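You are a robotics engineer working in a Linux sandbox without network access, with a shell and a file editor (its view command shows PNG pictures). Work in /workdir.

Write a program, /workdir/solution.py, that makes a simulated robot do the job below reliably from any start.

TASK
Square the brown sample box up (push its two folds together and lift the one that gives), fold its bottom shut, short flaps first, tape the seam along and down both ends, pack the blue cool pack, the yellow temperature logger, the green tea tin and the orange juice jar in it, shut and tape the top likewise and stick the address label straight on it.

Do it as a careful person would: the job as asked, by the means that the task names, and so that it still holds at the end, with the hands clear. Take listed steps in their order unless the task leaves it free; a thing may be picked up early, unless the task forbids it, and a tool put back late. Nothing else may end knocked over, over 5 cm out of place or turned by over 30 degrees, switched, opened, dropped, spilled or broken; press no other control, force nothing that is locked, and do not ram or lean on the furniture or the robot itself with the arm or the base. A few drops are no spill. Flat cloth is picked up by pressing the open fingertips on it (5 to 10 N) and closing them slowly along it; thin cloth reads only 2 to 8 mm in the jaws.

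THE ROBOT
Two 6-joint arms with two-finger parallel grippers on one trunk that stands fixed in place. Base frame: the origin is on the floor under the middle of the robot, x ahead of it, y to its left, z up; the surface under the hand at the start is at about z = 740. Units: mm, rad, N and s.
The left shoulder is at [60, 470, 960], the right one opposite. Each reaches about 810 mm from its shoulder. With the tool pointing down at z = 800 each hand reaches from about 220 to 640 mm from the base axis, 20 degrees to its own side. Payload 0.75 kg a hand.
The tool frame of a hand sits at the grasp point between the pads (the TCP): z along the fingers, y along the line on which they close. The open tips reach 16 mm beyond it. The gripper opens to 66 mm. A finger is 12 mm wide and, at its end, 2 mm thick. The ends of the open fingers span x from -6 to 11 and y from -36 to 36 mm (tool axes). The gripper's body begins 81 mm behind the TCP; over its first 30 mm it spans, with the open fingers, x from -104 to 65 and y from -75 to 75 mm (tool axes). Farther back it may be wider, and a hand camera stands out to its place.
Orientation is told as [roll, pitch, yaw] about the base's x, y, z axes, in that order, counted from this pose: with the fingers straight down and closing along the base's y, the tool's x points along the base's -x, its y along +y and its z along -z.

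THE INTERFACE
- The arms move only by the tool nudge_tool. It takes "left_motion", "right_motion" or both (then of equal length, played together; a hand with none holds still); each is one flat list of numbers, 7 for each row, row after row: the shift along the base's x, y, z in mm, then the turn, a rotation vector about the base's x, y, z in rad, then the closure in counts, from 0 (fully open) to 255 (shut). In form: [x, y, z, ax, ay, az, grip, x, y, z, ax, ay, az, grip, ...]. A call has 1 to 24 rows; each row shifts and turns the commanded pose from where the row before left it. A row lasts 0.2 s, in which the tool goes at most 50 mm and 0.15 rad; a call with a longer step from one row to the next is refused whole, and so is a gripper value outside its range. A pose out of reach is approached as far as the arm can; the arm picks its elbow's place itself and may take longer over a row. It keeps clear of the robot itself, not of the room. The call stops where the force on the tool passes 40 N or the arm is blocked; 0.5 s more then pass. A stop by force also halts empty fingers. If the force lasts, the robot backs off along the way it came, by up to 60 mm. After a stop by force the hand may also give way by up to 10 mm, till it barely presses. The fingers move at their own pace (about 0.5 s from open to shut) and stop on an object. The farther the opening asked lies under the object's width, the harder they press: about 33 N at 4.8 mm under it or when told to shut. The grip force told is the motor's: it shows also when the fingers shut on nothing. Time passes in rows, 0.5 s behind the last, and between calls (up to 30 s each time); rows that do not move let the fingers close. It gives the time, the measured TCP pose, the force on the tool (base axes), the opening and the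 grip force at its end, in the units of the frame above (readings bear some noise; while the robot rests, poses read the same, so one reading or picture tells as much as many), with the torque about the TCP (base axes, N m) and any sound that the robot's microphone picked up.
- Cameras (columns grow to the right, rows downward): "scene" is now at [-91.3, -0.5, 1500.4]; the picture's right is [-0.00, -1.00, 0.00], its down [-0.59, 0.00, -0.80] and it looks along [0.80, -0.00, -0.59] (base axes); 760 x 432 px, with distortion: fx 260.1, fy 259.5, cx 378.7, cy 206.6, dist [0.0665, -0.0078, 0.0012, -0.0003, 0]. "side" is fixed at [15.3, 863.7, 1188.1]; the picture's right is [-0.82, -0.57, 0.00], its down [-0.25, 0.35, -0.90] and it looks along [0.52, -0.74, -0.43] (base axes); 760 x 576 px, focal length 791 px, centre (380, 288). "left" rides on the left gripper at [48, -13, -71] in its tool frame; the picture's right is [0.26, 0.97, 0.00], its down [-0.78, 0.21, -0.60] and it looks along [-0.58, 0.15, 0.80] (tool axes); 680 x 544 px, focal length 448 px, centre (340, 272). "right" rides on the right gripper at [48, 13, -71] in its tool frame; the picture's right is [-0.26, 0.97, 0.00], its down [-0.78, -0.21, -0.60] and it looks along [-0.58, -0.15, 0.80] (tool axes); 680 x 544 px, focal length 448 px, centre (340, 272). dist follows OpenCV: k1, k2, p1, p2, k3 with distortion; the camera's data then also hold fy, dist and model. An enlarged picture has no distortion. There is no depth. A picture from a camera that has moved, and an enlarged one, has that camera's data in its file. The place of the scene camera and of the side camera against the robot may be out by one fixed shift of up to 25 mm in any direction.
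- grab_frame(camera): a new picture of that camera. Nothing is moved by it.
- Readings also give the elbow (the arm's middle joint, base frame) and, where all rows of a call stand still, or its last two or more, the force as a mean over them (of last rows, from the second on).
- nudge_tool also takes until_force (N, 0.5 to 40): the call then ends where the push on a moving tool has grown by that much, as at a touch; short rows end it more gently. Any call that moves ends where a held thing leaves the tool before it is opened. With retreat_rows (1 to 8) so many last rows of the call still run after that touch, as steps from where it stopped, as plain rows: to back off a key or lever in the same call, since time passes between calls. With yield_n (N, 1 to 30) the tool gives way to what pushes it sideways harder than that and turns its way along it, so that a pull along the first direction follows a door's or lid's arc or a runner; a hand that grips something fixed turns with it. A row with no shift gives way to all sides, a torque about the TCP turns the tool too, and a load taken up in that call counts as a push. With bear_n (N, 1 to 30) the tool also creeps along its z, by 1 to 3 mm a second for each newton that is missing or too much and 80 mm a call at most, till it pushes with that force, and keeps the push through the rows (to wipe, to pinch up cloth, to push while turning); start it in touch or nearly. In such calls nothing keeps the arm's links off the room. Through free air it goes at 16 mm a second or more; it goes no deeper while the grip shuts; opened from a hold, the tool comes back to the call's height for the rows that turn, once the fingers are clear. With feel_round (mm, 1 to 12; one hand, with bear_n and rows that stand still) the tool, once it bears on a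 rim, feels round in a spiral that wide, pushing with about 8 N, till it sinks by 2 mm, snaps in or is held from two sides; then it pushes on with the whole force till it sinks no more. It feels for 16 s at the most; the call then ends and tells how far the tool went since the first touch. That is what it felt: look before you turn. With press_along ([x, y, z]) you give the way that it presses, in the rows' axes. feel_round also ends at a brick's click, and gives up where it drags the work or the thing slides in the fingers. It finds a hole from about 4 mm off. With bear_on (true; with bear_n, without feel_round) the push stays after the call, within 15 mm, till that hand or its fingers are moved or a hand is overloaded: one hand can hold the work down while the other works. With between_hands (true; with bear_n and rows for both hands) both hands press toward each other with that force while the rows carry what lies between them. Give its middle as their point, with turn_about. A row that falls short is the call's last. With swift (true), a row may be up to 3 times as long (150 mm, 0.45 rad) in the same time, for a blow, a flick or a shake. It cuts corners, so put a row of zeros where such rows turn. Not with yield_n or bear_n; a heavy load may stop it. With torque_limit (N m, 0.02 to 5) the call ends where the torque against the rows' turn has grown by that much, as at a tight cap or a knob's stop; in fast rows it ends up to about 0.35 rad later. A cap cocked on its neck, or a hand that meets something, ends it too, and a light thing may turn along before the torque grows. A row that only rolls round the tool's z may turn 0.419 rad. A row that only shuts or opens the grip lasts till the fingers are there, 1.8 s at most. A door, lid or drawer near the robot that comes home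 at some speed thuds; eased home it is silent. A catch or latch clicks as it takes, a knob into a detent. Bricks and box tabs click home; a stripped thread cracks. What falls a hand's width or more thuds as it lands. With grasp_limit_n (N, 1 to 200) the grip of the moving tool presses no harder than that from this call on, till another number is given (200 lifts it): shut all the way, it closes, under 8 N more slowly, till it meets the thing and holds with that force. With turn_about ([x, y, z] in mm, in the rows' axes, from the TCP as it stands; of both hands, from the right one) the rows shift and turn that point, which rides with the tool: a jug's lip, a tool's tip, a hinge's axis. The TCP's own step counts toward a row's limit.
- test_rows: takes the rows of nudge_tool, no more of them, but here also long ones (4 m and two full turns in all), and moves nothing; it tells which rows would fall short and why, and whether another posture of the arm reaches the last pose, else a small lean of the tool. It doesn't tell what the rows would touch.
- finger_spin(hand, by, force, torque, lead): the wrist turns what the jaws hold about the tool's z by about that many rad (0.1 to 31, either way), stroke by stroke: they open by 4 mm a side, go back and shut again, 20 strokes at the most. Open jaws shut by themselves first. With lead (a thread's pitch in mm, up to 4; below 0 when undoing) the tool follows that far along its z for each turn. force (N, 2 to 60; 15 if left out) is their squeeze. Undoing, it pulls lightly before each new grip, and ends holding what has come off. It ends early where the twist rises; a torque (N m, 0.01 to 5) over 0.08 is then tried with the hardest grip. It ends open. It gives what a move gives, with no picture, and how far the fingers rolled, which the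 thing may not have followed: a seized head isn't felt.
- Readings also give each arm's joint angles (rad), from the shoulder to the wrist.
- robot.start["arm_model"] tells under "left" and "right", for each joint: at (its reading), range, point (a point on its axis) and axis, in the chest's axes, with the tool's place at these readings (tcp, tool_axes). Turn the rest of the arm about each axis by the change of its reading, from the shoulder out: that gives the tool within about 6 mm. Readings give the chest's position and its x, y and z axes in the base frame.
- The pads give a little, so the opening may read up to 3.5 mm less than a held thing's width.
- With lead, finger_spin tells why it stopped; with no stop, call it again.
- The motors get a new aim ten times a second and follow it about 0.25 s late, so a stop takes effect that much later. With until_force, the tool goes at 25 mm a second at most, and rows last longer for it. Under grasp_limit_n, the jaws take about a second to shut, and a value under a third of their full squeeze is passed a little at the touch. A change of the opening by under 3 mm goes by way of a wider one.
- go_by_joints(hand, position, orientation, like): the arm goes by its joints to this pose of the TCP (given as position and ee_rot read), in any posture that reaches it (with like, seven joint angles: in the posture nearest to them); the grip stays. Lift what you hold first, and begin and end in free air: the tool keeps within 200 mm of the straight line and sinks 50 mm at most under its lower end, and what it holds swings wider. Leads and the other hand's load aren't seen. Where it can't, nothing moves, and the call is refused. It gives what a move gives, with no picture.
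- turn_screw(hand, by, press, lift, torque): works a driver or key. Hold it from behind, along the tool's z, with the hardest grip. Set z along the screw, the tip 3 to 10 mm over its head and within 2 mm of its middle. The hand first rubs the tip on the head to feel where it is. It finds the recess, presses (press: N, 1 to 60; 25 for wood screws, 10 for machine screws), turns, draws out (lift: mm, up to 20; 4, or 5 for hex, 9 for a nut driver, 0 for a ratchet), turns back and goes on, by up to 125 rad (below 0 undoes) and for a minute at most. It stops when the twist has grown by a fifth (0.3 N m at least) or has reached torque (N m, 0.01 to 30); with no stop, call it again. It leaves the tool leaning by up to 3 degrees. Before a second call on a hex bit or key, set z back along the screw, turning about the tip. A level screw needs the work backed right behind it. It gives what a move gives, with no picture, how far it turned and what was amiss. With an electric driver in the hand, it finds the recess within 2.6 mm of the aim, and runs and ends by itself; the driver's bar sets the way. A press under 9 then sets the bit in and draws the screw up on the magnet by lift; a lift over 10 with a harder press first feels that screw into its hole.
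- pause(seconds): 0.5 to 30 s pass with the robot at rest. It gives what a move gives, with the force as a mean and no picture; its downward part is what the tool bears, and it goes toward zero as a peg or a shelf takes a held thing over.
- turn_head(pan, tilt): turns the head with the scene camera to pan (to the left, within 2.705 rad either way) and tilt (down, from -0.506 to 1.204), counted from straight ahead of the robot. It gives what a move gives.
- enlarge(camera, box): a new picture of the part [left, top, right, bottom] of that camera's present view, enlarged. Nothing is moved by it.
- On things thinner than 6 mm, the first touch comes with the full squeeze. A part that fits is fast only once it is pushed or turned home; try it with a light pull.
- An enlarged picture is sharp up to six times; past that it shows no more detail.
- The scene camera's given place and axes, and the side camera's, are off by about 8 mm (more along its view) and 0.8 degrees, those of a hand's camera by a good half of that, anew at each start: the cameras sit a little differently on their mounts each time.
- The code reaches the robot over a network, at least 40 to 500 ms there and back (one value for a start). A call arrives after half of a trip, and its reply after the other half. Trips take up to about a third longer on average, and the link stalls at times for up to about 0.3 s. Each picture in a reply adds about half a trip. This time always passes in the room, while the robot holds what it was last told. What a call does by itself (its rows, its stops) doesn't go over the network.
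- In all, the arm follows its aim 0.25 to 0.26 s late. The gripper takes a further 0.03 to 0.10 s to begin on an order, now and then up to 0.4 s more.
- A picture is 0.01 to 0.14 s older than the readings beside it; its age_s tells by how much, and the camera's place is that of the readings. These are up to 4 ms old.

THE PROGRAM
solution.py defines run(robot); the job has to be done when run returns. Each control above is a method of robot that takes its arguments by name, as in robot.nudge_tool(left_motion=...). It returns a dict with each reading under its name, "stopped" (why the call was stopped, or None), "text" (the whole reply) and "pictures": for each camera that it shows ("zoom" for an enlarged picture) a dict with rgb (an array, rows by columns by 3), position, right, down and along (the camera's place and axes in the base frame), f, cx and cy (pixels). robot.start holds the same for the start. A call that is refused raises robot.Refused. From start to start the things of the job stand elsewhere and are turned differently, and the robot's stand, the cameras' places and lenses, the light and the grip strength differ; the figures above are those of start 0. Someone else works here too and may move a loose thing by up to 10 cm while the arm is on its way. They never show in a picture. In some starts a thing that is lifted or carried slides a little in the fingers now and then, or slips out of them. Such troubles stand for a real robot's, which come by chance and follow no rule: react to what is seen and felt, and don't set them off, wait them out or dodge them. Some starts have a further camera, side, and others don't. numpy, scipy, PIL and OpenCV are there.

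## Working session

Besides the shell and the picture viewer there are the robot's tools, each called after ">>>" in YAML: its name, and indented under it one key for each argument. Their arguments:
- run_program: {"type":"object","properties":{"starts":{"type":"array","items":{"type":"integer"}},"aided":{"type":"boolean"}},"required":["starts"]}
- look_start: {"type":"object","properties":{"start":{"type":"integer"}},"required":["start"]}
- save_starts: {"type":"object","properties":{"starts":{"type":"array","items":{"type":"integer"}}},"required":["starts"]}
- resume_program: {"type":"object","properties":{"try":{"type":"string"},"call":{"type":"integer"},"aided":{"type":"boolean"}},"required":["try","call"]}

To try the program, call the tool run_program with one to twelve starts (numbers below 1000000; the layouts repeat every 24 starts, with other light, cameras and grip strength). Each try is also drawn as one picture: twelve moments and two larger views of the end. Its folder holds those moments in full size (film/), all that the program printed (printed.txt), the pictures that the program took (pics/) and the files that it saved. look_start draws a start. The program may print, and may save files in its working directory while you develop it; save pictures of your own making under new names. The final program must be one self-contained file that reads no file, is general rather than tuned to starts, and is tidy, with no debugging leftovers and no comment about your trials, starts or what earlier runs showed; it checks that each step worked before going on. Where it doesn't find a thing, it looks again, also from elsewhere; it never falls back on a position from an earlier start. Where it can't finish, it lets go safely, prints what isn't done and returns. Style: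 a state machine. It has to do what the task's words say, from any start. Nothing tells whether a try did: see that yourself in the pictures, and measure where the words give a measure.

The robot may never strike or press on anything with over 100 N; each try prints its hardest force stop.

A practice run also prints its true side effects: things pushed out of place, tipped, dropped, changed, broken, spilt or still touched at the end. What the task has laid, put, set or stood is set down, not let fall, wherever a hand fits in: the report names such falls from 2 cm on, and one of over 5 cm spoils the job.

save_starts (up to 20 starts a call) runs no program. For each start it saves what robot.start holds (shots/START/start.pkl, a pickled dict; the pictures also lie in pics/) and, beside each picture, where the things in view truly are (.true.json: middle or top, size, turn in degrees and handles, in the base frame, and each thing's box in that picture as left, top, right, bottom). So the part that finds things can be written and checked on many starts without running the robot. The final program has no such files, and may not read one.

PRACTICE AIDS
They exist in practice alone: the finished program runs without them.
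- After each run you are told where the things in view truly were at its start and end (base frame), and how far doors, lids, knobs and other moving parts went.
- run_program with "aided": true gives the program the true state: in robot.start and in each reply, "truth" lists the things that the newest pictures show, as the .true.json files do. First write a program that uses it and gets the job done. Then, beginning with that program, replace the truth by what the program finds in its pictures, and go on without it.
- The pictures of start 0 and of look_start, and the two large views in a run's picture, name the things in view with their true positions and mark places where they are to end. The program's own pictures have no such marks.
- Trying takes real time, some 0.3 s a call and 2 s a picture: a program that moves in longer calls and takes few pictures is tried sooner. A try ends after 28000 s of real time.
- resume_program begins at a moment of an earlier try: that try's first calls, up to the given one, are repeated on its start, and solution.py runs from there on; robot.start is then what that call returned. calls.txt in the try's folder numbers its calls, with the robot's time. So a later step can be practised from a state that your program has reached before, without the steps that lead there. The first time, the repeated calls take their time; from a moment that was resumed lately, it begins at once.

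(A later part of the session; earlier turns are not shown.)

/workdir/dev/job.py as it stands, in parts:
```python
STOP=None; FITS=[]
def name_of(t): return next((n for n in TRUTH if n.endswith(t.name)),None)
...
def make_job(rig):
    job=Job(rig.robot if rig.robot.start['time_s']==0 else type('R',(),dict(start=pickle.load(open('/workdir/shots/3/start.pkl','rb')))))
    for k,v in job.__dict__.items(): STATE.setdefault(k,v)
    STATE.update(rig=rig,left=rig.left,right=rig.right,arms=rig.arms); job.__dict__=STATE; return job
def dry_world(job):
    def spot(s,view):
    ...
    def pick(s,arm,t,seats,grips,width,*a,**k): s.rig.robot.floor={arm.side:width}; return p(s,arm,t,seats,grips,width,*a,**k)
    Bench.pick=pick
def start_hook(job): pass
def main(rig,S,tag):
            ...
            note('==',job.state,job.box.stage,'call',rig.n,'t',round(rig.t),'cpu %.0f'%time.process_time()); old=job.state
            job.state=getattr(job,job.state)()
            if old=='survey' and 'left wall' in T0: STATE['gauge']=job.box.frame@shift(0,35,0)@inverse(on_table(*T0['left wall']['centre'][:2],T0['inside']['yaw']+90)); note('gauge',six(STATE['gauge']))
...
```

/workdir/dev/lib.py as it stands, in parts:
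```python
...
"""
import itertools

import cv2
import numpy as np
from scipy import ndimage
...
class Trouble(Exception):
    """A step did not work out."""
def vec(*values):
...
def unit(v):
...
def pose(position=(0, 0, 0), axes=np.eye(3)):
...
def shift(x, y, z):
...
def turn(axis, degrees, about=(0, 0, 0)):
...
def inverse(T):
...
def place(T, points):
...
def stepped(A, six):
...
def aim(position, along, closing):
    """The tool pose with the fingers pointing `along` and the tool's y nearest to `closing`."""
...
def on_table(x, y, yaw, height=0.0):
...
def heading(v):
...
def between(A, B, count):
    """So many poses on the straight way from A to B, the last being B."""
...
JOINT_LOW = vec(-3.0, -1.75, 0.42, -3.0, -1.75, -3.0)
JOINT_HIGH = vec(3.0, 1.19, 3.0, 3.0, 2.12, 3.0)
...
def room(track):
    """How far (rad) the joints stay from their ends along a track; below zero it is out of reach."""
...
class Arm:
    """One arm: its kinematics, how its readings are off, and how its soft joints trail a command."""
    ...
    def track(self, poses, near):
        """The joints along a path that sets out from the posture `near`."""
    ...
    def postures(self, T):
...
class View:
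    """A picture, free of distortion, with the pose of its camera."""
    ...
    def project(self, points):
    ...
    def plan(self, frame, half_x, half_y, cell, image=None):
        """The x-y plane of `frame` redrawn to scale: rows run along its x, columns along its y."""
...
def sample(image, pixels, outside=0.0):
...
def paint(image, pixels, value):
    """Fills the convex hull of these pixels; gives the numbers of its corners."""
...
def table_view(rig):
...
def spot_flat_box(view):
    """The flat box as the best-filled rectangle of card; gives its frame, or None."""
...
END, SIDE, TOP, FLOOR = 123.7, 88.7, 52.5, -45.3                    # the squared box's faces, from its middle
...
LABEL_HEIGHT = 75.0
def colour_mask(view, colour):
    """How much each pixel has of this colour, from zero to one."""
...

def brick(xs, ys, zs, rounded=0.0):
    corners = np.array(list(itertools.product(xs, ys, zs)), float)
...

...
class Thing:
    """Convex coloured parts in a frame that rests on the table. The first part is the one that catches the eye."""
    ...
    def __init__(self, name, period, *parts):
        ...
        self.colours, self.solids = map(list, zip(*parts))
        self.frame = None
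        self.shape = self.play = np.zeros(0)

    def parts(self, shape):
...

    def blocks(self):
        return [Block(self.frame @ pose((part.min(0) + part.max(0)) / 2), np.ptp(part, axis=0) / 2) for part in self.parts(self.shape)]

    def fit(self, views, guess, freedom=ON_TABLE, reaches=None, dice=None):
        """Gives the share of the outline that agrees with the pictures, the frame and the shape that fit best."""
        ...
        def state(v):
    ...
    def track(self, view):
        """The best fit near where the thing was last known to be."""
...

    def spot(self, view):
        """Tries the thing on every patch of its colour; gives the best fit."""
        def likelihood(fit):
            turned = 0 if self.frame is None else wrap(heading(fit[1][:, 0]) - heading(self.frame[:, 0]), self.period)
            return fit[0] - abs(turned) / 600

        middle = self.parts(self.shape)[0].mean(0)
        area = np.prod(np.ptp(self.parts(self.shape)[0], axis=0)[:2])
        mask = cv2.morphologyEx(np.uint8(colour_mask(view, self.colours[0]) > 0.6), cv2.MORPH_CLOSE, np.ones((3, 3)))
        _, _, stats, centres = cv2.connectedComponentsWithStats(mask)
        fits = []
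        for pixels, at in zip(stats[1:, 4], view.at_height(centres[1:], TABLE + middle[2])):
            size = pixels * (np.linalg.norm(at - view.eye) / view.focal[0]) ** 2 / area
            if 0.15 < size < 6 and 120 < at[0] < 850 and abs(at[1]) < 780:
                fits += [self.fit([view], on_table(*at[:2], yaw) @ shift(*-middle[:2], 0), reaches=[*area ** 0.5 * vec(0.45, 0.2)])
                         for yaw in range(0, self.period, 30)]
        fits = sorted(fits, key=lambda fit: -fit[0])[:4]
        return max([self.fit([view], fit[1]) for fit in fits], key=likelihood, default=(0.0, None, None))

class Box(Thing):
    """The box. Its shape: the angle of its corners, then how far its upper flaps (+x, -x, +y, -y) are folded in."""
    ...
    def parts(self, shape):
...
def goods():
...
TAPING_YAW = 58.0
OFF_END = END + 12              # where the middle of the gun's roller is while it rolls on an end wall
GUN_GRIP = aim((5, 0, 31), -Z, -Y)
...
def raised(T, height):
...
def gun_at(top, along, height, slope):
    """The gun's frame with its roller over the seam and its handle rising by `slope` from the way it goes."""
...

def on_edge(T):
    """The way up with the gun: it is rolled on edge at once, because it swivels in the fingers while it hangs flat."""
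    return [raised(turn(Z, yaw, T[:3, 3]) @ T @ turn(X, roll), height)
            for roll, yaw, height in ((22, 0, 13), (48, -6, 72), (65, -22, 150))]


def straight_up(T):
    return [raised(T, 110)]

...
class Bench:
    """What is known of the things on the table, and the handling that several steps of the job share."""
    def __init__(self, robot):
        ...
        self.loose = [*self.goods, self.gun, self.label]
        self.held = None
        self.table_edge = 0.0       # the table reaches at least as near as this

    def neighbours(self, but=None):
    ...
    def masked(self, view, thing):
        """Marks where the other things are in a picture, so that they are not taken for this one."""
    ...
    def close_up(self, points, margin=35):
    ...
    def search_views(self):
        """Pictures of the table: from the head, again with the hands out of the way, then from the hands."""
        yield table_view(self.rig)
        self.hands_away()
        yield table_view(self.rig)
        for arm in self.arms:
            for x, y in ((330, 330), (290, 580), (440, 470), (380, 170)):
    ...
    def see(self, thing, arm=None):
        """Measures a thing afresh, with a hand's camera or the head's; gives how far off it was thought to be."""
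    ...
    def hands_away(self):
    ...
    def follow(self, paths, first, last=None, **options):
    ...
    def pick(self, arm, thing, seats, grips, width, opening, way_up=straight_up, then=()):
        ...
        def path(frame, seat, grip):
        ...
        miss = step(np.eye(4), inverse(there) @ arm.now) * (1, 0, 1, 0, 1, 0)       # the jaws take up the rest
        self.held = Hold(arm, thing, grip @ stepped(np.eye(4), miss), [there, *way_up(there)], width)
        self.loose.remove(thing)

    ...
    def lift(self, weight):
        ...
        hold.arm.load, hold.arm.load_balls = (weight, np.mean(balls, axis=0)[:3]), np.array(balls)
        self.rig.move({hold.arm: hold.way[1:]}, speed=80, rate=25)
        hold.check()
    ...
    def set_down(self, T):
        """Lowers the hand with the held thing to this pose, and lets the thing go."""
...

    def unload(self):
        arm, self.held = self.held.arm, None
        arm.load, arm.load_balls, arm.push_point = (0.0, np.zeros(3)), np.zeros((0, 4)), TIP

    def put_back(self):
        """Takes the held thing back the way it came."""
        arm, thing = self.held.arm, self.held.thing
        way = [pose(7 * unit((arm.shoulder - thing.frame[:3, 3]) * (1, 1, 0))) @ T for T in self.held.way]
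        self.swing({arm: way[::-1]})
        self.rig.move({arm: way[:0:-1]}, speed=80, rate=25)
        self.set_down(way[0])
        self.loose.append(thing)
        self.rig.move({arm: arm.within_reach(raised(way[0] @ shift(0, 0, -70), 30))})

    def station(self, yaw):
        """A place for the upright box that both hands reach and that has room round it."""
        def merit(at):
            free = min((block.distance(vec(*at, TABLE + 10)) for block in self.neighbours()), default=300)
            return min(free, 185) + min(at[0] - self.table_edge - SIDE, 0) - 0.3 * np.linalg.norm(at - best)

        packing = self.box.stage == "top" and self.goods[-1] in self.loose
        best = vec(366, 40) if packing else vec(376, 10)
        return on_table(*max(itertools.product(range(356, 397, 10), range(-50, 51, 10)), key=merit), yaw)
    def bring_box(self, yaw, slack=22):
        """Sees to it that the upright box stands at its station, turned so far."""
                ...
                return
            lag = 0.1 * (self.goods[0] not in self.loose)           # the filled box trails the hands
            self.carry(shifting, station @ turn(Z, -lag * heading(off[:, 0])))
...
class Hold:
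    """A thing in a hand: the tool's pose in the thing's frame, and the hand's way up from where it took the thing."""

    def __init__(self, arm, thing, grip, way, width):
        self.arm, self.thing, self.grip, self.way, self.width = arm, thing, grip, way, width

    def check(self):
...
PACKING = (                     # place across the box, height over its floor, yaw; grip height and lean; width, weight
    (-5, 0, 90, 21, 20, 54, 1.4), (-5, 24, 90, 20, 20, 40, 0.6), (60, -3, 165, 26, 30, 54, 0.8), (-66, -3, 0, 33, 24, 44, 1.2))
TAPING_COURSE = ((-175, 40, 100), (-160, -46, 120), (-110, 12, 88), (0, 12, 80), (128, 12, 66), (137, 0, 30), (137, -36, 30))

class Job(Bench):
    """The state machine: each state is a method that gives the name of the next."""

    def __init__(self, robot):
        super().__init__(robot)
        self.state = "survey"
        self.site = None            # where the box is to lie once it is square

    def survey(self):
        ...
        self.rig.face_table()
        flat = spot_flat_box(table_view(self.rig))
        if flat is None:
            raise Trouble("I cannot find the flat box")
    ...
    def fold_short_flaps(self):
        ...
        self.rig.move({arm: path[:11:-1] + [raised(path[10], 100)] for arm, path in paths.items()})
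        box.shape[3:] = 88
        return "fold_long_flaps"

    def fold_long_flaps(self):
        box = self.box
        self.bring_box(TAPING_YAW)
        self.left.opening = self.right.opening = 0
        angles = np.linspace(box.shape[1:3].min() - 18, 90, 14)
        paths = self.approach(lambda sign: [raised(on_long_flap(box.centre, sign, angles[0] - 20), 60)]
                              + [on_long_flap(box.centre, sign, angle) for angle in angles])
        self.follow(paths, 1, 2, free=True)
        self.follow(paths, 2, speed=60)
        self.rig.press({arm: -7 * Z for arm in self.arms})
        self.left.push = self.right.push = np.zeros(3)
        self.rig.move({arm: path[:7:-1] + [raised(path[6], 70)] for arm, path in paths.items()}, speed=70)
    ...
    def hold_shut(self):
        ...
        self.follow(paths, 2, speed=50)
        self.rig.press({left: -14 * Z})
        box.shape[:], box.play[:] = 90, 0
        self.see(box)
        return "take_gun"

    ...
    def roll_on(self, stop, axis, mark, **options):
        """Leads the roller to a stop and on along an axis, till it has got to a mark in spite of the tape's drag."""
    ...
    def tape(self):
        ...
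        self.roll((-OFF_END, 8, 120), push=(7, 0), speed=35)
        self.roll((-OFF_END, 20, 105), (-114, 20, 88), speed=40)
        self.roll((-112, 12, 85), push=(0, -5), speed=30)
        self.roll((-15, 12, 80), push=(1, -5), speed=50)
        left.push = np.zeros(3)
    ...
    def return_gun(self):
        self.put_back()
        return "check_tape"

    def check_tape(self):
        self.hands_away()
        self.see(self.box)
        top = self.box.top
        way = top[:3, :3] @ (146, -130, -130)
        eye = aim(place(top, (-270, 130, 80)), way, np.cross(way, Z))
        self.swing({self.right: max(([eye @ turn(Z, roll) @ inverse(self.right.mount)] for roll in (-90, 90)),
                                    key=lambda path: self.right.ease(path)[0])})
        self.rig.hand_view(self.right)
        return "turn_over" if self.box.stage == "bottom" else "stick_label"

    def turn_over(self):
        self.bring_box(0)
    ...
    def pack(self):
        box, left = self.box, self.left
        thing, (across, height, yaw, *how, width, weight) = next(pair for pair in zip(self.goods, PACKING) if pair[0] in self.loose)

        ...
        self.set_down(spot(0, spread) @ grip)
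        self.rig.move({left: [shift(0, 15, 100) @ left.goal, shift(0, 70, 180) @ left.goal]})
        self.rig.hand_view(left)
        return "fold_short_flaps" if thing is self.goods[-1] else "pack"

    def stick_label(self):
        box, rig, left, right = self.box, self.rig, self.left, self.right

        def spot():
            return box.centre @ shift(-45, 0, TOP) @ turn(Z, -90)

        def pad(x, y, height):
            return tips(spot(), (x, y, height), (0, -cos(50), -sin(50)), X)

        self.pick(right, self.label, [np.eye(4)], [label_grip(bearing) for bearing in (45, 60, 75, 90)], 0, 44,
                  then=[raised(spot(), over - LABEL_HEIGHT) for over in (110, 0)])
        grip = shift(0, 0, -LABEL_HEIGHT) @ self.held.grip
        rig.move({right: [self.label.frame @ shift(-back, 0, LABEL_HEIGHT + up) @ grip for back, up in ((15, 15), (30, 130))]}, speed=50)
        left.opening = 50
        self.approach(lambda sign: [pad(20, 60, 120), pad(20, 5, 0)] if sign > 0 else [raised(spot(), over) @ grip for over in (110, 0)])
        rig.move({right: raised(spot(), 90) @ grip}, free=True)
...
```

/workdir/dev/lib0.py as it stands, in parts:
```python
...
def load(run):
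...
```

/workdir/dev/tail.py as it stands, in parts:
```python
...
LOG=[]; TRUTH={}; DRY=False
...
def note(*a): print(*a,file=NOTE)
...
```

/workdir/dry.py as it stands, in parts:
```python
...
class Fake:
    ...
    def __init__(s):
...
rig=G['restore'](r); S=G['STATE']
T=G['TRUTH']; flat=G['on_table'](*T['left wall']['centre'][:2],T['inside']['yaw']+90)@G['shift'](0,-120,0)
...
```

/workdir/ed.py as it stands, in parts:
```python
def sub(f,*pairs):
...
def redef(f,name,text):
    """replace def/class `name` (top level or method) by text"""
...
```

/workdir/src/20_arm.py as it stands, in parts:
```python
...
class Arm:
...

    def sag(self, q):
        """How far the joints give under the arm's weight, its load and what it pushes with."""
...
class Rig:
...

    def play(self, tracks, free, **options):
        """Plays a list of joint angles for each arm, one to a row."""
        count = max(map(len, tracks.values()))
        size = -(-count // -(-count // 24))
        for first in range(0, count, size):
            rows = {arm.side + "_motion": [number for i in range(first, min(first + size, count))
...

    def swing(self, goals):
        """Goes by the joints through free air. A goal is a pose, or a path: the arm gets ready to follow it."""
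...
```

```bash
cd /workdir && cat > dev/a41.py <<'E'
from lib import *
st=pickle.load(open('/workdir/shots/3/start.pkl','rb')); R=Arm('right',st)
def info(path):
    poses = path[:1] + [T for A, B in zip(path, path[1:]) for T in between(A, B, 6)]
    best=None
    for q in R.postures(path[0]):
        t=np.array(R.track(poses,q)); r=room(t); j=np.minimum(t-JOINT_LOW,JOINT_HIGH-t).min(0).argmin()
        c=(min(r,np.abs(t[:,4]).min()),j if r<np.abs(t[:,4]).min() else 's')
        if best is None or c[0]>best[0]: best=c
    return best
for stage in('bottom','top'):
  print(stage,'pivot: 0 6 12 18 24 30 36')
  for yaw in (25,35,42,50,58,66,74,82,90):
    o=[]
    for at in((376,10),(356,-50),(396,50)):
        b=Box(); b.stage=stage; b.frame=on_table(*at,yaw)
        o.append(' '.join('%3d%s'%(100*r[0],r[1]) for r in (info([gun_at(b.top,*s)@GUN_GRIP@turn(Y,p) for s in TAPING_COURSE]) for p in range(0,37,6))))
    print(yaw,' | '.join(o))
E
cd dev && python3 a41.py
```

```text
bottom pivot: 0 6 12 18 24 30 36
25 -222 -222 -222 -222 -222 -222 -222 |  171 -222 -222 -222 -222 -222 -222 | -222 -222 -222 -222 -1002 -222 -222
35  121 -222 -222 -222 -222 -222 -222 |  411  34s  19s   2s -222 -222 -222 | -222 -222 -222 -222 -222 -222 -222
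42  331  28s  11s -222 -222 -222 -222 |  49s  31s  14s   3s  20s  202 -222 |  121 -222 -222 -222 -222 -222 -222
50  44s  26s   9s   8s  25s   82 -222 |  48s  31s  13s   5s  21s  38s  421 |  361  21s   4s  122 -222 -222 -222
58  43s  26s   9s   8s  25s  42s  402 |  48s  31s  14s   4s  20s  37s  54s |  37s  20s   4s  13s  31s  252 -222
66  441  28s  11s   6s  23s  132 -222 |  49s  32s  15s   2s  19s  35s  372 |  301  22s   6s  11s -222 -222 -222
74  241  211  122 -222 -222 -222 -222 |  411  34s  17s   2s  16s -222 -222 | -222 -222 -222 -222 -222 -222 -222
82 -222 -222 -222 -222 -222 -222 -222 |  211  171  -32 -222 -222 -222 -222 | -222 -222 -222 -222 -222 -222 -222
90 -222 -222 -222 -222 -222 -222 -222 | -222 -222 -222 -222 -222 -222 -222 | -222 -222 -222 -222 -222 -222 -222
top pivot: 0 6 12 18 24 30 36
25 -231 -222 -222 -222 -222 -1002 -222 |   31  -71 -222 -222 -222 -222 -222 | -221 -222 -222 -222 -222 -222 -222
35   01 -141 -222 -222 -222 -222 -222 |  251  221  171  101   01 -222 -222 | -231 -222 -222 -222 -222 -222 -222
42  191  151   91   01 -222 -222 -222 |  371  351  321  25s   8s   9s   51 |   01 -111 -222 -222 -222 -222 -222
50  331  321  291  19s   2s  121  -72 |  481  471  42s  25s   7s   9s  26s |  211  181  141   71  -51 -222 -222
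58  421  441  35s  18s   1s  16s  301 |  501  531  42s  25s   7s  10s  26s |  331  341  28s  11s   5s  201  121
66  281  291  291  20s   4s  14s  111 |  391  401  411  27s  10s   8s  24s |  161  161  151  111   41 -222 -222
74  111   91   61  -11 -222 -222 -222 |  261  261  251  231  13s   5s -222 | -161 -222 -222 -222 -222 -222 -222
82 -221 -222 -222 -222 -222 -222 -222 |   81   61   11 -222 -222 -222 -222 | -222 -222 -222 -222 -222 -222 -222
90 -222 -222 -222 -222 -222 -222 -222 | -221 -222 -222 -222 -222 -222 -222 | -222 -222 -222 -222 -222 -222 -222
```

```bash
cd /workdir && cat > dev/x1.py <<'E'
def main(rig,S,tag):
    job=make_job(rig); r=rig.right; T=r.goal; way=[T,*on_edge(T)]
    print('lean',np.degrees(np.arccos(-T[2,2])))
    r.load=(4.3,vec(45,-20,0))
    for A,B in zip(way,way[1:]):
        for P in between(A,B,4): rig.move({r:P},speed=80,rate=25)
    print([l[3]['right_finger_force'] for l in LOG])
E
./b dev/job.py dev/x1.py; python3 - <<'E'
import pickle
for r,n in (('047_start3',147),('047_start9',160),('047_start0',160),('047_start6',134)):
    print(r,max(l[3].get('right_finger_force',0) for l in pickle.load(open(f'/workdir/runs/{r}/log.pkl','rb'))))
E
grep -h "held tape" runs/047_*/notes.txt | cut -c1-100
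```

```text
047_start3 33.7
047_start9 33.7
047_start0 33.4
047_start6 23.6
  143 held tape gun q 0.40 [ 1.7  0.2  1.1  0.   2.  -0. ] w 21.7 true off [-2.9  0.3  3.1] [-3.   1
  149 held tape gun q 0.01 [-3.2  0.2  0.7  0.   6.8 -0. ] w 21.8 true off [-3.4  1.9  1.4] [-3.2  1
  390 held tape gun q 0.00 [-1.9  0.3  1.  -0.   7.6  0. ] w 21.6 true off [-3.8  1.3  1.2] [-3.5  0
  135 held tape gun q 0.01 [0. 0. 0. 0. 0. 0.] w 21.9 true off [-3.8  2.2 -8.8] [-1.8  2.3 10. ] til
  151 held tape gun q 0.11 [-6.5  0.3  1.3 -0.   8.7 -0. ] w 21.7 true off [-4.8  0.7  2.1] [-4.8  0
  419 held tape gun q 0.01 [-5.8  0.5  1.4  0.   8.3 -0. ] w 21.7 true off [-4.5  1.9  2.3] [-4.3  1
```

>>> resume_program:
  try: "048_start6"
  call: 131
  aided: true

```text
start 6: the program ran to its end; ended at 263 s after 12 calls; force stops 0; side effects: parcel back bottom is still touched; parcel front bottom is still touched; parcel gun is still touched; picture: runs/049_start6/film.png
truly, at the start (base frame, mm): brown sample box middle [459.0, 48.0, 742.0], turned -82.0 degrees; blue cool pack middle [454.0, 355.0, 752.0], turned -19.0 degrees; brown sample box inside top [415.0, 41.0, 828.0], turned -82.0 degrees; yellow temperature logger middle [681.0, 257.0, 750.0], turned -97.0 degrees; green tea tin middle [332.0, 302.0, 760.0], turned 48.0 degrees; orange juice jar middle [561.0, 248.0, 770.0], turned 8.0 degrees; address label middle [420.0, -567.0, 815.0], turned -94.0 degrees; brown sample box back bottom flap middle [391.0, -134.0, 752.0], turned to 0.0 degrees (shut 90.0, open 0.0); brown sample box front bottom flap middle [366.0, 34.0, 742.0], turned to 0.0 degrees (shut 90.0, open 0.0); brown sample box back wall middle [484.0, -120.0, 752.0], turned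 to 178.0 degrees (shut 90.0, open 0.0); brown sample box left bottom flap middle [365.0, 69.0, 749.0], turned to 0.0 degrees (shut 90.0, open 0.0); brown sample box left wall middle [454.0, 83.0, 749.0], turned to 2.0 degrees (shut 90.0, open 0.0); brown sample box back top flap middle [577.0, -107.0, 752.0], turned to 0.0 degrees (shut 90.0, open 0.0); brown sample box front top flap middle [552.0, 62.0, 742.0], turned to 0.0 degrees (shut 90.0, open 0.0); brown sample box left top flap middle [543.0, 96.0, 749.0], turned to 0.0 degrees (shut 90.0, open 0.0); red tape gun middle [526.0, -359.0, 769.0], turned 15.0 degrees
truly, at the end (base frame, mm): brown sample box middle [352.0, -68.0, 876.0], turned -33.0 degrees; blue cool pack middle [454.0, 355.0, 752.0], turned -19.0 degrees; brown sample box inside top [399.0, 5.0, 921.0], turned -33.0 degrees; yellow temperature logger middle [681.0, 257.0, 750.0], turned -97.0 degrees; green tea tin middle [332.0, 302.0, 760.0], turned 48.0 degrees; orange juice jar middle [561.0, 248.0, 770.0], turned 8.0 degrees; address label middle [420.0, -567.0, 815.0], turned -94.0 degrees; brown sample box left bottom flap middle [333.0, 48.0, 923.0], turned to 90.0 degrees (shut 90.0, open 0.0); brown sample box back bottom flap middle [423.0, 41.0, 927.0], turned to 90.3 degrees (shut 90.0, open 0.0); red tape gun middle [535.0, -379.0, 935.0], turned 4.0 degrees; brown sample box front bottom flap middle [375.0, -32.0, 927.0], turned to 90.3 degrees (shut 90.0, open 0.0); brown sample box left wall middle [297.0, 71.0, 876.0], turned to 89.8 degrees (shut 90.0, open 0.0); brown sample box back wall middle [447.0, 78.0, 876.0], turned to 90.2 degrees (shut 90.0, open 0.0); brown sample box right bottom flap middle [465.0, -38.0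, 923.0], turned to 90.0 degrees (shut 90.0, open 0.0); brown sample box left top flap middle [297.0, 72.0, 786.0], turned to 0.0 degrees (shut 90.0, open 0.0); brown sample box back top flap middle [447.0, 78.0, 783.0], turned to -0.8 degrees (shut 90.0, open 0.0)
truly, parts that move: brown sample box back bottom flap turns from 90 (shut) to 0 (open) degrees: 0 at the start, 0 to 90.3 on the way, 90.3 at the end; brown sample box front bottom flap turns from 90 (shut) to 0 (open) degrees: 0 at the start, 0 to 90.3 on the way, 90.3 at the end; brown sample box back wall turns from 90 (shut) to 0 (open) degrees: 178 at the start, 90.1 to 178 on the way, 90.2 at the end; brown sample box left bottom flap turns from 90 (shut) to 0 (open) degrees: 0 at the start, 0 to 90 on the way, 90 at the end; brown sample box left wall turns from 90 (shut) to 0 (open) degrees: 2 at the start, 2 to 89.9 on the way, 89.8 at the end; brown sample box back top flap turns from 90 (shut) to 0 (open) degrees: 0 at the start, -0.8 to 0.5 on the way, -0.8 at the end; brown sample box front top flap turns from 90 (shut) to 0 (open) degrees: 0 at the start, 0 to 1.7 on the way, 1.7 at the end; brown sample box left top flap turns from 90 (shut) to 0 (open) degrees: 0 at the start, 0 to 0 on the way, 0 at the end
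lean 9.999999999999975
[21.9, 22.0, 21.3, 20.5, 19.4, 18.7, 18.9, 19.3, 19.2, 18.7, 18.9, 19.3]
real 22 cpu 1
```

```bash
cd /workdir && ./gp 049_6 128 172 | cut -c1-50,100-
```

```text
132 grip [ 3. 31.] pitch -3 yaw 0 tilt 9 read [-44
133 grip [ 3. 31.] pitch -4 yaw 0 tilt 15 read [-4
134 grip [ 3. 31.] pitch -4 yaw 0 tilt 21 read [-4
135 grip [ 3. 31.] pitch -4 yaw 1 tilt 27 read [-4
136 grip [ 1. 29.] pitch -8 yaw 1 tilt 37 read [-4
137 grip [ 1. 29.] pitch -11 yaw 0 tilt 45 read [- 
138 grip [ 1. 29.] pitch -11 yaw 0 tilt 52 read [- 
139 grip [ 1. 29.] pitch -12 yaw -0 tilt 58 read [9 
140 grip [ 1. 29.] pitch -12 yaw 1 tilt 62 read [- 
141 grip [ 1. 29.] pitch -11 yaw -0 tilt 66 read [9 
142 grip [ 1. 29.] pitch -12 yaw 0 tilt 71 read [- 
143 grip [ 1. 29.] pitch -12 yaw -0 tilt 75 read [9 
```

```bash
cd /workdir && python3 - <<'E'
from ed import *
redef(55,'on_edge','''
def on_edge(T):
    """The way up with the gun. Hanging flat it would swivel in the fingers, so it is rolled on edge on its nose."""
    level = pose(T[:3, 3]) @ turn(Z, heading(T[:, 0]))
    grip = turn(X, np.degrees(np.arcsin(T[2, 1]))) @ inverse(level) @ T
    return [level @ shift(0, aside, height) @ turn(Z, yaw) @ turn(X, roll) @ turn(Z, -dip) @ grip
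            for roll, dip, yaw, aside, height in ((30, 0, 0, 0, 13), (58, 18, -3, 15, 66), (73, 18, -22, 15, 150))]
''')
sub(60,"vec(366, 40) if packing else vec(376, 10)","vec(366, 40) if packing else vec(366, -20) if yaw else vec(376, 10)",
"""        self.roll((-OFF_END, 20, 105), (-114, 20, 88), speed=40)
        self.roll((-112, 12, 85), push=(0, -5), speed=30)
""","""        self.roll((-OFF_END, 24, 105), speed=40)
        along = self.roll_on((-99, 24, 88), 0, -107)[0]
        self.roll((along, 12, 85), push=(0, -5), speed=30)
        self.roll((-70, 12, 85), push=(1, -5), speed=50)
""",
"""**options)
        self.held.check()
""","""**options)
        self.held.check()
        if self.right.width > self.held.width + 4.5:
            raise Trouble("the tape gun is caught and pries my fingers open")
""")
E
./b dev/job.py && ./dryall
```

```text
(no output)
```

```bash
cd /workdir && sed -n 30,50p src/40_calibrate.py; sed -n 85,104p src/40_calibrate.py; sed -n 126,140p src/40_calibrate.py; sed -n 42,52p src/30_vision.py; sed -n 82,104p src/30_vision.py; python3 mont.py v/m.png 3 500 runs/047_start3/views/0431_head.png runs/047_start3/views/0433_right.png runs/047_start3/views/0470_head.png
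```

```text
def table_view(rig):
    return rig.head_view([(x, y, TABLE) for x in (230, 800) for y in (-680, 680)])


def spot_flat_box(view):
    """The flat box as the best-filled rectangle of card; gives its frame, or None."""
    cell, middle = 4.0, vec(450, 0)
    card = card_mask(view.plan(on_table(*middle, 0, 11), 440, 700, cell)).astype(np.float32)
    xs, ys = np.meshgrid(*[np.arange(-68, 69) * cell] * 2, indexing="ij")
    best = (0.0, None)
    for yaw in range(-60, 61, 3):
        beyond = np.maximum(np.abs(xs * cos(yaw) + ys * sin(yaw)) - HALF_TUBE,
                            np.abs(ys * cos(yaw) - xs * sin(yaw)) - HALF_FLAT)
        shape = (beyond < 0) - 2.0 * ((beyond >= 0) & (beyond < 16))
        score = cv2.filter2D(card, -1, shape / (beyond < 0).sum(), borderType=cv2.BORDER_CONSTANT)
        if score.max() > best[0]:
            at = middle + vec(*np.unravel_index(score.argmax(), score.shape)) * cell - (440, 700)
            best = (score.max(), on_table(*at, yaw))
    return best[1] if best[0] > 0.65 else None


def rest_pose(arm):
    return shift(300, arm.sign * 490, 1070) @ DOWN


def calibrate(rig, flat):
    """Finds how the arms' readings and the cameras are off; gives the flat box's true frame."""
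    corners = place(flat, [(x, y, 0) for x in (-190, 190) for y in (-260, 260)])
    head = rig.head_view(corners)
    shots = []
    for arm, other in ((rig.right, rig.left), (rig.left, rig.right)):
        for T in calibration_poses(arm, flat, 9):
            rig.swing({arm: T})
            shots.append((arm, rig.hand_view(arm)))
        rig.swing({arm: rest_pose(arm)})
    after = rig.head_view(corners)
    if (card_mask(head.rgb) & ~card_mask(after.rgb)).sum() > 0.025 * card_mask(head.rgb).sum():
        raise Trouble("the box was moved while I measured it")
    return adjust(rig, flat, head, shots)


                    for (arm, view), T in zip(shots, guesses[1:])]
        found = [sum(bool(match) and owner is arm for match, (owner, _) in zip(matches[1:], shots)) for arm in rig.arms]
        if not matches[0] or min(found) < 4:
            raise Trouble("I cannot make out the flat box's outline")
        for arm in rig.arms:
            views = [view for owner, view in shots if owner is arm]
            typical = np.mean([warmth(view.rgb) for view in views], axis=0)
            matches.append(tip_reach and fingertip_edges(arm.width).search(views[0], inverse(arm.mount), typical, tip_reach))
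        for scale in (20, 5, 1) if reaches[0] > 10 else (1,):
            values = robust_fit(misses, values, spread, scale, rounds=2)
    if np.median(np.abs(misses(values))) > 1.5:
        raise Trouble("the pictures of the flat box do not agree")
    return flat @ shift(values[0], values[1], 0) @ turn(Z, values[2])


    def plan(self, frame, half_x, half_y, cell, image=None):
        """The x-y plane of `frame` redrawn to scale: rows run along its x, columns along its y."""
        xs, ys = np.meshgrid(np.arange(-half_x, half_x + cell / 2, cell), np.arange(-half_y, half_y + cell / 2, cell),
                             indexing="ij")
        pixels = self.project(place(frame, np.dstack([xs, ys, 0 * xs]))).astype(np.float32)
        return cv2.remap(self.rgb if image is None else image, pixels[..., 0], pixels[..., 1], cv2.INTER_LINEAR)


def sample(image, pixels, outside=0.0):
    return ndimage.map_coordinates(image, [pixels[..., 1], pixels[..., 0]], order=1, cval=outside, output=float)

def hsv(rgb):
    """Hue in degrees from -60 to 300, saturation and value from 0 to 1."""
    hue, saturation, value = cv2.split(cv2.cvtColor(rgb.astype(np.float32) / 255, cv2.COLOR_RGB2HSV))
    return (hue + 60) % 360 - 60, saturation, value


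def white_balance(rgb):
    """The gains that make the table and the robot grey."""
    _, saturation, value = hsv(rgb)
    grey = np.median([(70, 70, 70), *rgb[(saturation < 0.3) & (value > 0.12) & (value < 0.6)][::20]], axis=0)
    return grey.mean() / grey


def warmth(rgb):
    """High on card, low on the table and on the fingers."""
    smooth = cv2.GaussianBlur(rgb.astype(np.float32), (0, 0), 0.8)
    return smooth[..., 0] - 0.6 * smooth[..., 2]


def card_mask(rgb):
    hue, saturation, value = hsv(cv2.GaussianBlur(rgb, (0, 0), 0.8))
    return (hue > 14) & (hue < 46) & (saturation > 0.28) & (saturation < 0.72) & (value > 0.3)
```

View /workdir/v/m.png

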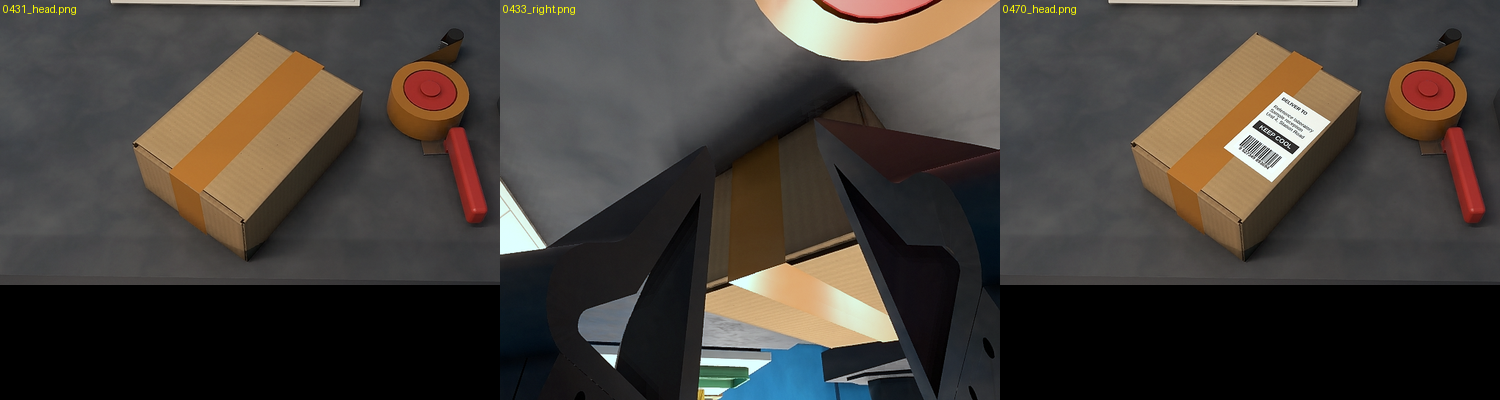

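```bash
cd /workdir && ls runs/047_start0/views/*left.png | tail -12 | xargs -n1 basename | tr '\n' ' '; python3 mont.py v/m.png 3 420 runs/047_start0/views/0295_left.png runs/047_start0/views/0322_left.png runs/047_start0/views/0368_left.png runs/047_start3/views/0330_left.png $(ls runs/047_start0/views/037*_head.png | head -1) $(ls runs/047_start3/views/033*_head.png | head -1)
```

```text
0257_left.png 0265_left.png 0276_left.png 0280_left.png 0288_left.png 0295_left.png 0299_left.png 0311_left.png 0322_left.png 0347_left.png 0359_left.png 0368_left.png 
```

View /workdir/v/m.png

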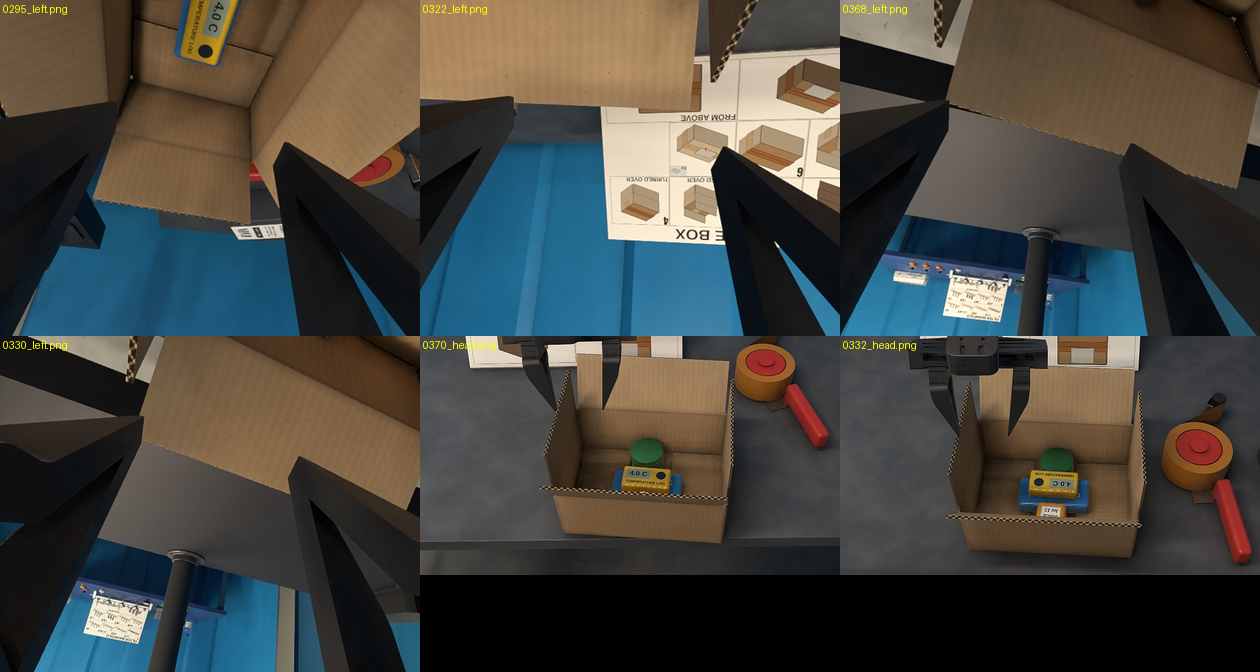

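```bash
cd /workdir && python3 - <<'E'
from ed import *
sub(10,"import itertools\n","import itertools\nfrom collections import Counter\nfrom contextlib import suppress\n")
sub(50,'''        self.frame = None
''','''        self.frame = None
        self.way_home = None    # the poses it went through when it was lifted from its place
''','''    def blocks(self):
        points = np.vstack(self.parts(self.shape))''','''    def spot(self, view):
        fits, known = [], self.shape
        for self.shape in [vec(angle, 0, 0, 0, 0) for angle in (2, 45, 88)] if self.stage == "lying" else [known]:
            fits.append(super().spot(view))
        self.shape = known
        return max(fits, key=lambda fit: fit[0])

    def stands_out(self, view, flap, angle):
        """Whether card is seen where a flap would show beside the box if it stood at this angle."""
        outlines = np.zeros((2, *view.rgb.shape[:2]), np.uint8)
        for image, shape in zip(outlines, (self.shape, np.where(np.arange(5) == flap, angle, self.shape))):
            for part in self.parts(shape):
                paint(image, view.project(place(self.frame, part)), 1)
        beside = (outlines[1] > cv2.dilate(outlines[0], np.ones((5, 5), np.uint8))) & ~view.hidden & ~view.shaded
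        return colour_mask(view, "card")[beside].sum() / max(beside.sum(), 150)

    def blocks(self):
        points = np.vstack(self.parts(self.shape))''',
'''def brick(''','''def tape_contrast(view, face, places):
    """How much a face's middle line differs in colour from the card beside it, at these places along its x axis."""
    def colour(x, ys):
        pixels = view.project(place(face, [(x + step_x, sign * y, 0) for step_x in (-3, 0, 3) for y in ys for sign in (1, -1)]))
        pixels = pixels[sample(np.uint8(view.hidden), pixels, 1) < 0.5]
        return np.log([np.median([1, *sample(channel, pixels)]) + 4 for channel in cv2.split(view.rgb)])

    return vec(*(np.linalg.norm(colour(x, (2, 5, 8)) - colour(x, (45, 55, 65))) for x in places))


def brick(''')
sub(60,'''    def swing(self, goals):''','''    def look_from(self, arm, eyes, target):
        """A picture of a place by a hand's camera, from that one of the points which the arm reaches best."""
        paths = [[aim(eye, target - eye, X + Y) @ turn(Z, roll) @ turn(X, -10) @ inverse(arm.mount)]
                 for eye in eyes for roll in range(0, 360, 30)]
        self.swing({arm: max(paths, key=lambda path: arm.ease(path)[0] - 0.05 * path[0][2, 2])})
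        return self.rig.hand_view(arm)

    def swing(self, goals):''',
'''        self.held = Hold(arm, thing, grip @ stepped(np.eye(4), miss), [there, *way_up(there)], width)
''','''        self.held = Hold(arm, thing, grip @ stepped(np.eye(4), miss), way_up(there), width)
        thing.way_home = thing.way_home or [T @ inverse(grip) for T in (there, *way_up(there))]
''',"hold.way[1:]","hold.way_up",
'''        self.rig.move({left: [shift(0, 15, 100) @ left.goal, shift(0, 70, 180) @ left.goal]})
        self.rig.hand_view(left)
        return "fold_short_flaps" if thing is self.goods[-1] else "pack"
''','''        self.rig.move({left: [shift(0, 15, 100) @ left.goal, shift(0, 70, 180) @ left.goal]})
        return "check_packed"

    def check_packed(self):
        thing, centre = self.goods[self.packed], self.box.centre
        view = self.look_from(self.left, place(centre, [(0, y, 300) for y in (30, 70)]), place(centre, FLOOR * Z))
        seen = view.plan(centre, 80, 110, 1, colour_mask(view, thing.colours[-1])).sum()
        self.measured("in box", seen)
        if seen < 300:
            self.mislay(thing)
            raise Trouble("the %s is not in the box" % thing.name)
        self.loose = [other for other in self.loose if other is not thing]
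        self.packed += 1
        return "pack" if self.packed < len(self.goods) else "fold_short_flaps"
''',
"thing, (across, height, yaw, *how, width, weight) = next(pair for pair in zip(self.goods, PACKING) if pair[0] in self.loose)",
"thing, (across, height, yaw, *how, width, weight) = self.goods[self.packed], PACKING[self.packed]",
'''        self.held = None
        self.table_edge''','''        self.held = None
        self.packed = 0             # so many of the goods are in the box
        self.table_edge''',
'self.box.stage == "top" and self.goods[-1] in self.loose','self.box.stage == "top" and self.packed < len(self.goods)',
"lag = 0.1 * (self.goods[0] not in self.loose)           #","lag = 0.025 * self.packed                               #",
'''        flat = spot_flat_box(table_view(self.rig))
''','''        flat = next((flat for flat in map(spot_flat_box, self.search_views()) if flat is not None), None)
''',
'''        box.shape[3:] = 88
        return "fold_long_flaps"''','''        box.shape[3:], box.play[3:] = 88, 0
        return "fold_long_flaps"''',
'''        self.bring_box(TAPING_YAW)
''','''        self.bring_box(TAPING_YAW)
        view = self.masked(self.close_up(box.points(), 60), box)
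        self.measured("short flaps", [box.stands_out(view, flap, 0) for flap in (3, 4)])
''',
'''        self.follow(paths, 2, speed=60)
        self.rig.press({arm: -7 * Z for arm in self.arms})
''','''        for first, last in ((2, 10), (10, None)):
            self.follow(paths, first, last, speed=60)
            self.measured("long flaps", [arm.trail() for arm in self.arms])
        self.rig.press({arm: -7 * Z for arm in self.arms})
''',
'''        self.rig.press({left: -14 * Z})
        box.shape[:], box.play[:] = 90, 0
''','''        self.rig.press({left: -14 * Z})
        self.measured("held shut", left.trail())
        box.shape[:], box.play[:] = 90, 0
''',
'''        self.hands_away()
        self.see(box)
        return "pack"''','''        self.hands_away()
        self.see(box)
        return "pack" if box.stage == "top" and self.packed < len(self.goods) else "fold_short_flaps"''',
'''        left.opening = 50
''','''        rig.hand_view(right)
        left.opening = 50
''','''        self.hands_away()
        self.see(box)
        return "done"''','''        return "check_label"

    def check_label(self):
        self.hands_away()
        self.see(self.box)
        guess = self.box.centre @ LABEL_PLACE @ shift(0, 0, -LABEL_HEIGHT)
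        agreement, frame, _ = self.label.fit([self.close_up(self.box.points())], guess)
        self.measured("label", (agreement, *place(inverse(guess), frame[:3, 3]), heading((inverse(guess) @ frame)[:, 0])))
        return "done"

    def let_go(self):
        """Eases the hands off what they touch, puts back what is held and takes them out of the way."""
        for arm in self.arms[::-1]:
            back, arm.push = pose(-2 * arm.push) @ arm.goal, np.zeros(3)
            with suppress(Trouble):
                self.rig.move({arm: [back, arm.within_reach(raised(back, np.clip(1040 - back[2, 3], 70, 170)))]}, speed=70)
        if self.held:
            thing = self.held.thing
            try:
                self.held.check()
                self.put_back()
            except Trouble:
                self.unload()
                self.mislay(thing)
        with suppress(Trouble):
            self.hands_away()

    def advance(self):
        """Runs the present state. After trouble the job is taken up again, if need be from an earlier state."""
        try:
            self.state = getattr(self, self.state)()
        except Trouble as trouble:
            print("Trouble in %s: %s" % (self.state, trouble))
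            self.let_go()
            step_of_job = (self.state, self.box.stage, self.packed)
            self.troubles[step_of_job] += 1
            self.state = FALLBACK.get(self.state, self.state) if self.troubles[step_of_job] < 4 else "give_up"

    def give_up(self):
        print("Not done")
        return "done"


def run(robot):
    job = Job(robot)
    while job.state != "done":
        job.advance()''',
"box.centre @ shift(-45, 0, TOP) @ turn(Z, -90)","box.centre @ LABEL_PLACE",
"\n\n\nclass Job(Bench):",'''
LABEL_PLACE = shift(-45, 0, TOP) @ turn(Z, -90)
FALLBACK = {"fold_long_flaps": "spread_flaps", "take_gun": "hold_shut", "tape": "hold_shut", "return_gun": "check_tape",
            "check_tape": "hold_shut", "pack": "check_packed"}


class Job(Bench):''',
'''        self.site = None ''','''        self.troubles = Counter()
        self.site = None ''')
redef(60,'put_back','''
    def put_back(self):
        """Takes the held thing back the way it came."""
        arm, thing = self.held.arm, self.held.thing
        grip = pose(self.held.grip[:3, 3], self.held.first_grip[:3, :3])
        way = [pose(5 * unit((arm.shoulder - T[:3, 3]) * (1, 1, 0))) @ T @ grip for T in thing.way_home]
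        self.swing({arm: way[::-1]})
        self.rig.move({arm: way[:0:-1]}, speed=80, rate=25)
        self.set_down(way[0])
        thing.frame, thing.way_home = on_table(*thing.way_home[0][:2, 3], heading(thing.way_home[0][:, 0])), None
        self.loose.append(thing)
        self.rig.move({arm: arm.within_reach(raised(way[0] @ shift(0, 0, -70), 30))})

    def mislay(self, thing):
        if thing not in self.loose:
            self.loose.append(thing)
''')
redef(60,'unload','''
    def unload(self):
        self.held = None
        for arm in self.arms:
            arm.load, arm.load_balls, arm.push_point = (0.0, np.zeros(3)), np.zeros((0, 4)), TIP
''')
sub(60,'''    def __init__(self, arm, thing, grip, way, width):
        self.arm, self.thing, self.grip, self.way, self.width = arm, thing, grip, way, width
''','''    def __init__(self, arm, thing, grip, way_up, width):
        self.arm, self.thing, self.way_up, self.width = arm, thing, way_up, width
        self.grip = self.first_grip = grip
''')
redef(60,'check_tape','''
    def check_tape(self):
        self.hands_away()
        self.see(self.box)
        top, view = self.box.top, self.close_up(self.box.points())
        near_wall, far_wall = (top @ turn(Z, angle) @ shift(END, 0, 0) @ turn(Y, 90) for angle in (0, 180))
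        eyes = place(top, [(-270, 130, 100), (-230, 150, 100), (-260, 70, 120)])
        behind = self.look_from(self.right, eyes, place(far_wall, 25 * X))
        self.measured("tape", np.r_[tape_contrast(behind, far_wall, (52, 32, 13)), tape_contrast(view, top, range(-110, 111, 20)),
                                    tape_contrast(view, near_wall, (13, 32, 52))] * 10)
        return "turn_over" if self.box.stage == "bottom" else "stick_label"
''')
sub(20,'''    def sag(self, q):''','''    def trail(self):
        """How far the fingertips are from where they were sent."""
        return place(self.now, TIP) - place(self.goal, TIP)

    def sag(self, q):''')
sub('dev/job.py',"job.state=getattr(job,job.state)()","job.advance()\n            if sum(job.troubles.values())>MAXT*(not DRY): print('EXC too many troubles'); break",
"STOP=None;","Job.measured=lambda s,k,v:note('  M',s.rig.n,k,np.round(v,2).tolist() if k!='tape' else np.round(v).astype(int))\nMAXT=2; STOP=None;",
"    for k,v in job.__dict__.items(): STATE.setdefault(k,v)","    Thing.way_home=None\n    if 'loose' in STATE: STATE.setdefault('packed',sum(t not in STATE['loose'] for t in STATE['goods']))\n    for k,v in job.__dict__.items(): STATE.setdefault(k,v)",
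"    Bench.pick=pick","    Bench.pick=pick; View.plan_=View.plan; View.plan=lambda s,f,*a: np.ones((40,40)) if a[:2]==(80,110) else s.plan_(f,*a)")
E
./b dev/job.py && ./dry.py 3 | tail -3; ./dry.py 8 | tail -3
```

```text
ended in done top call 423
dry ok 423 calls 779 s
ended in done top call 426
dry ok 426 calls 785 s
```

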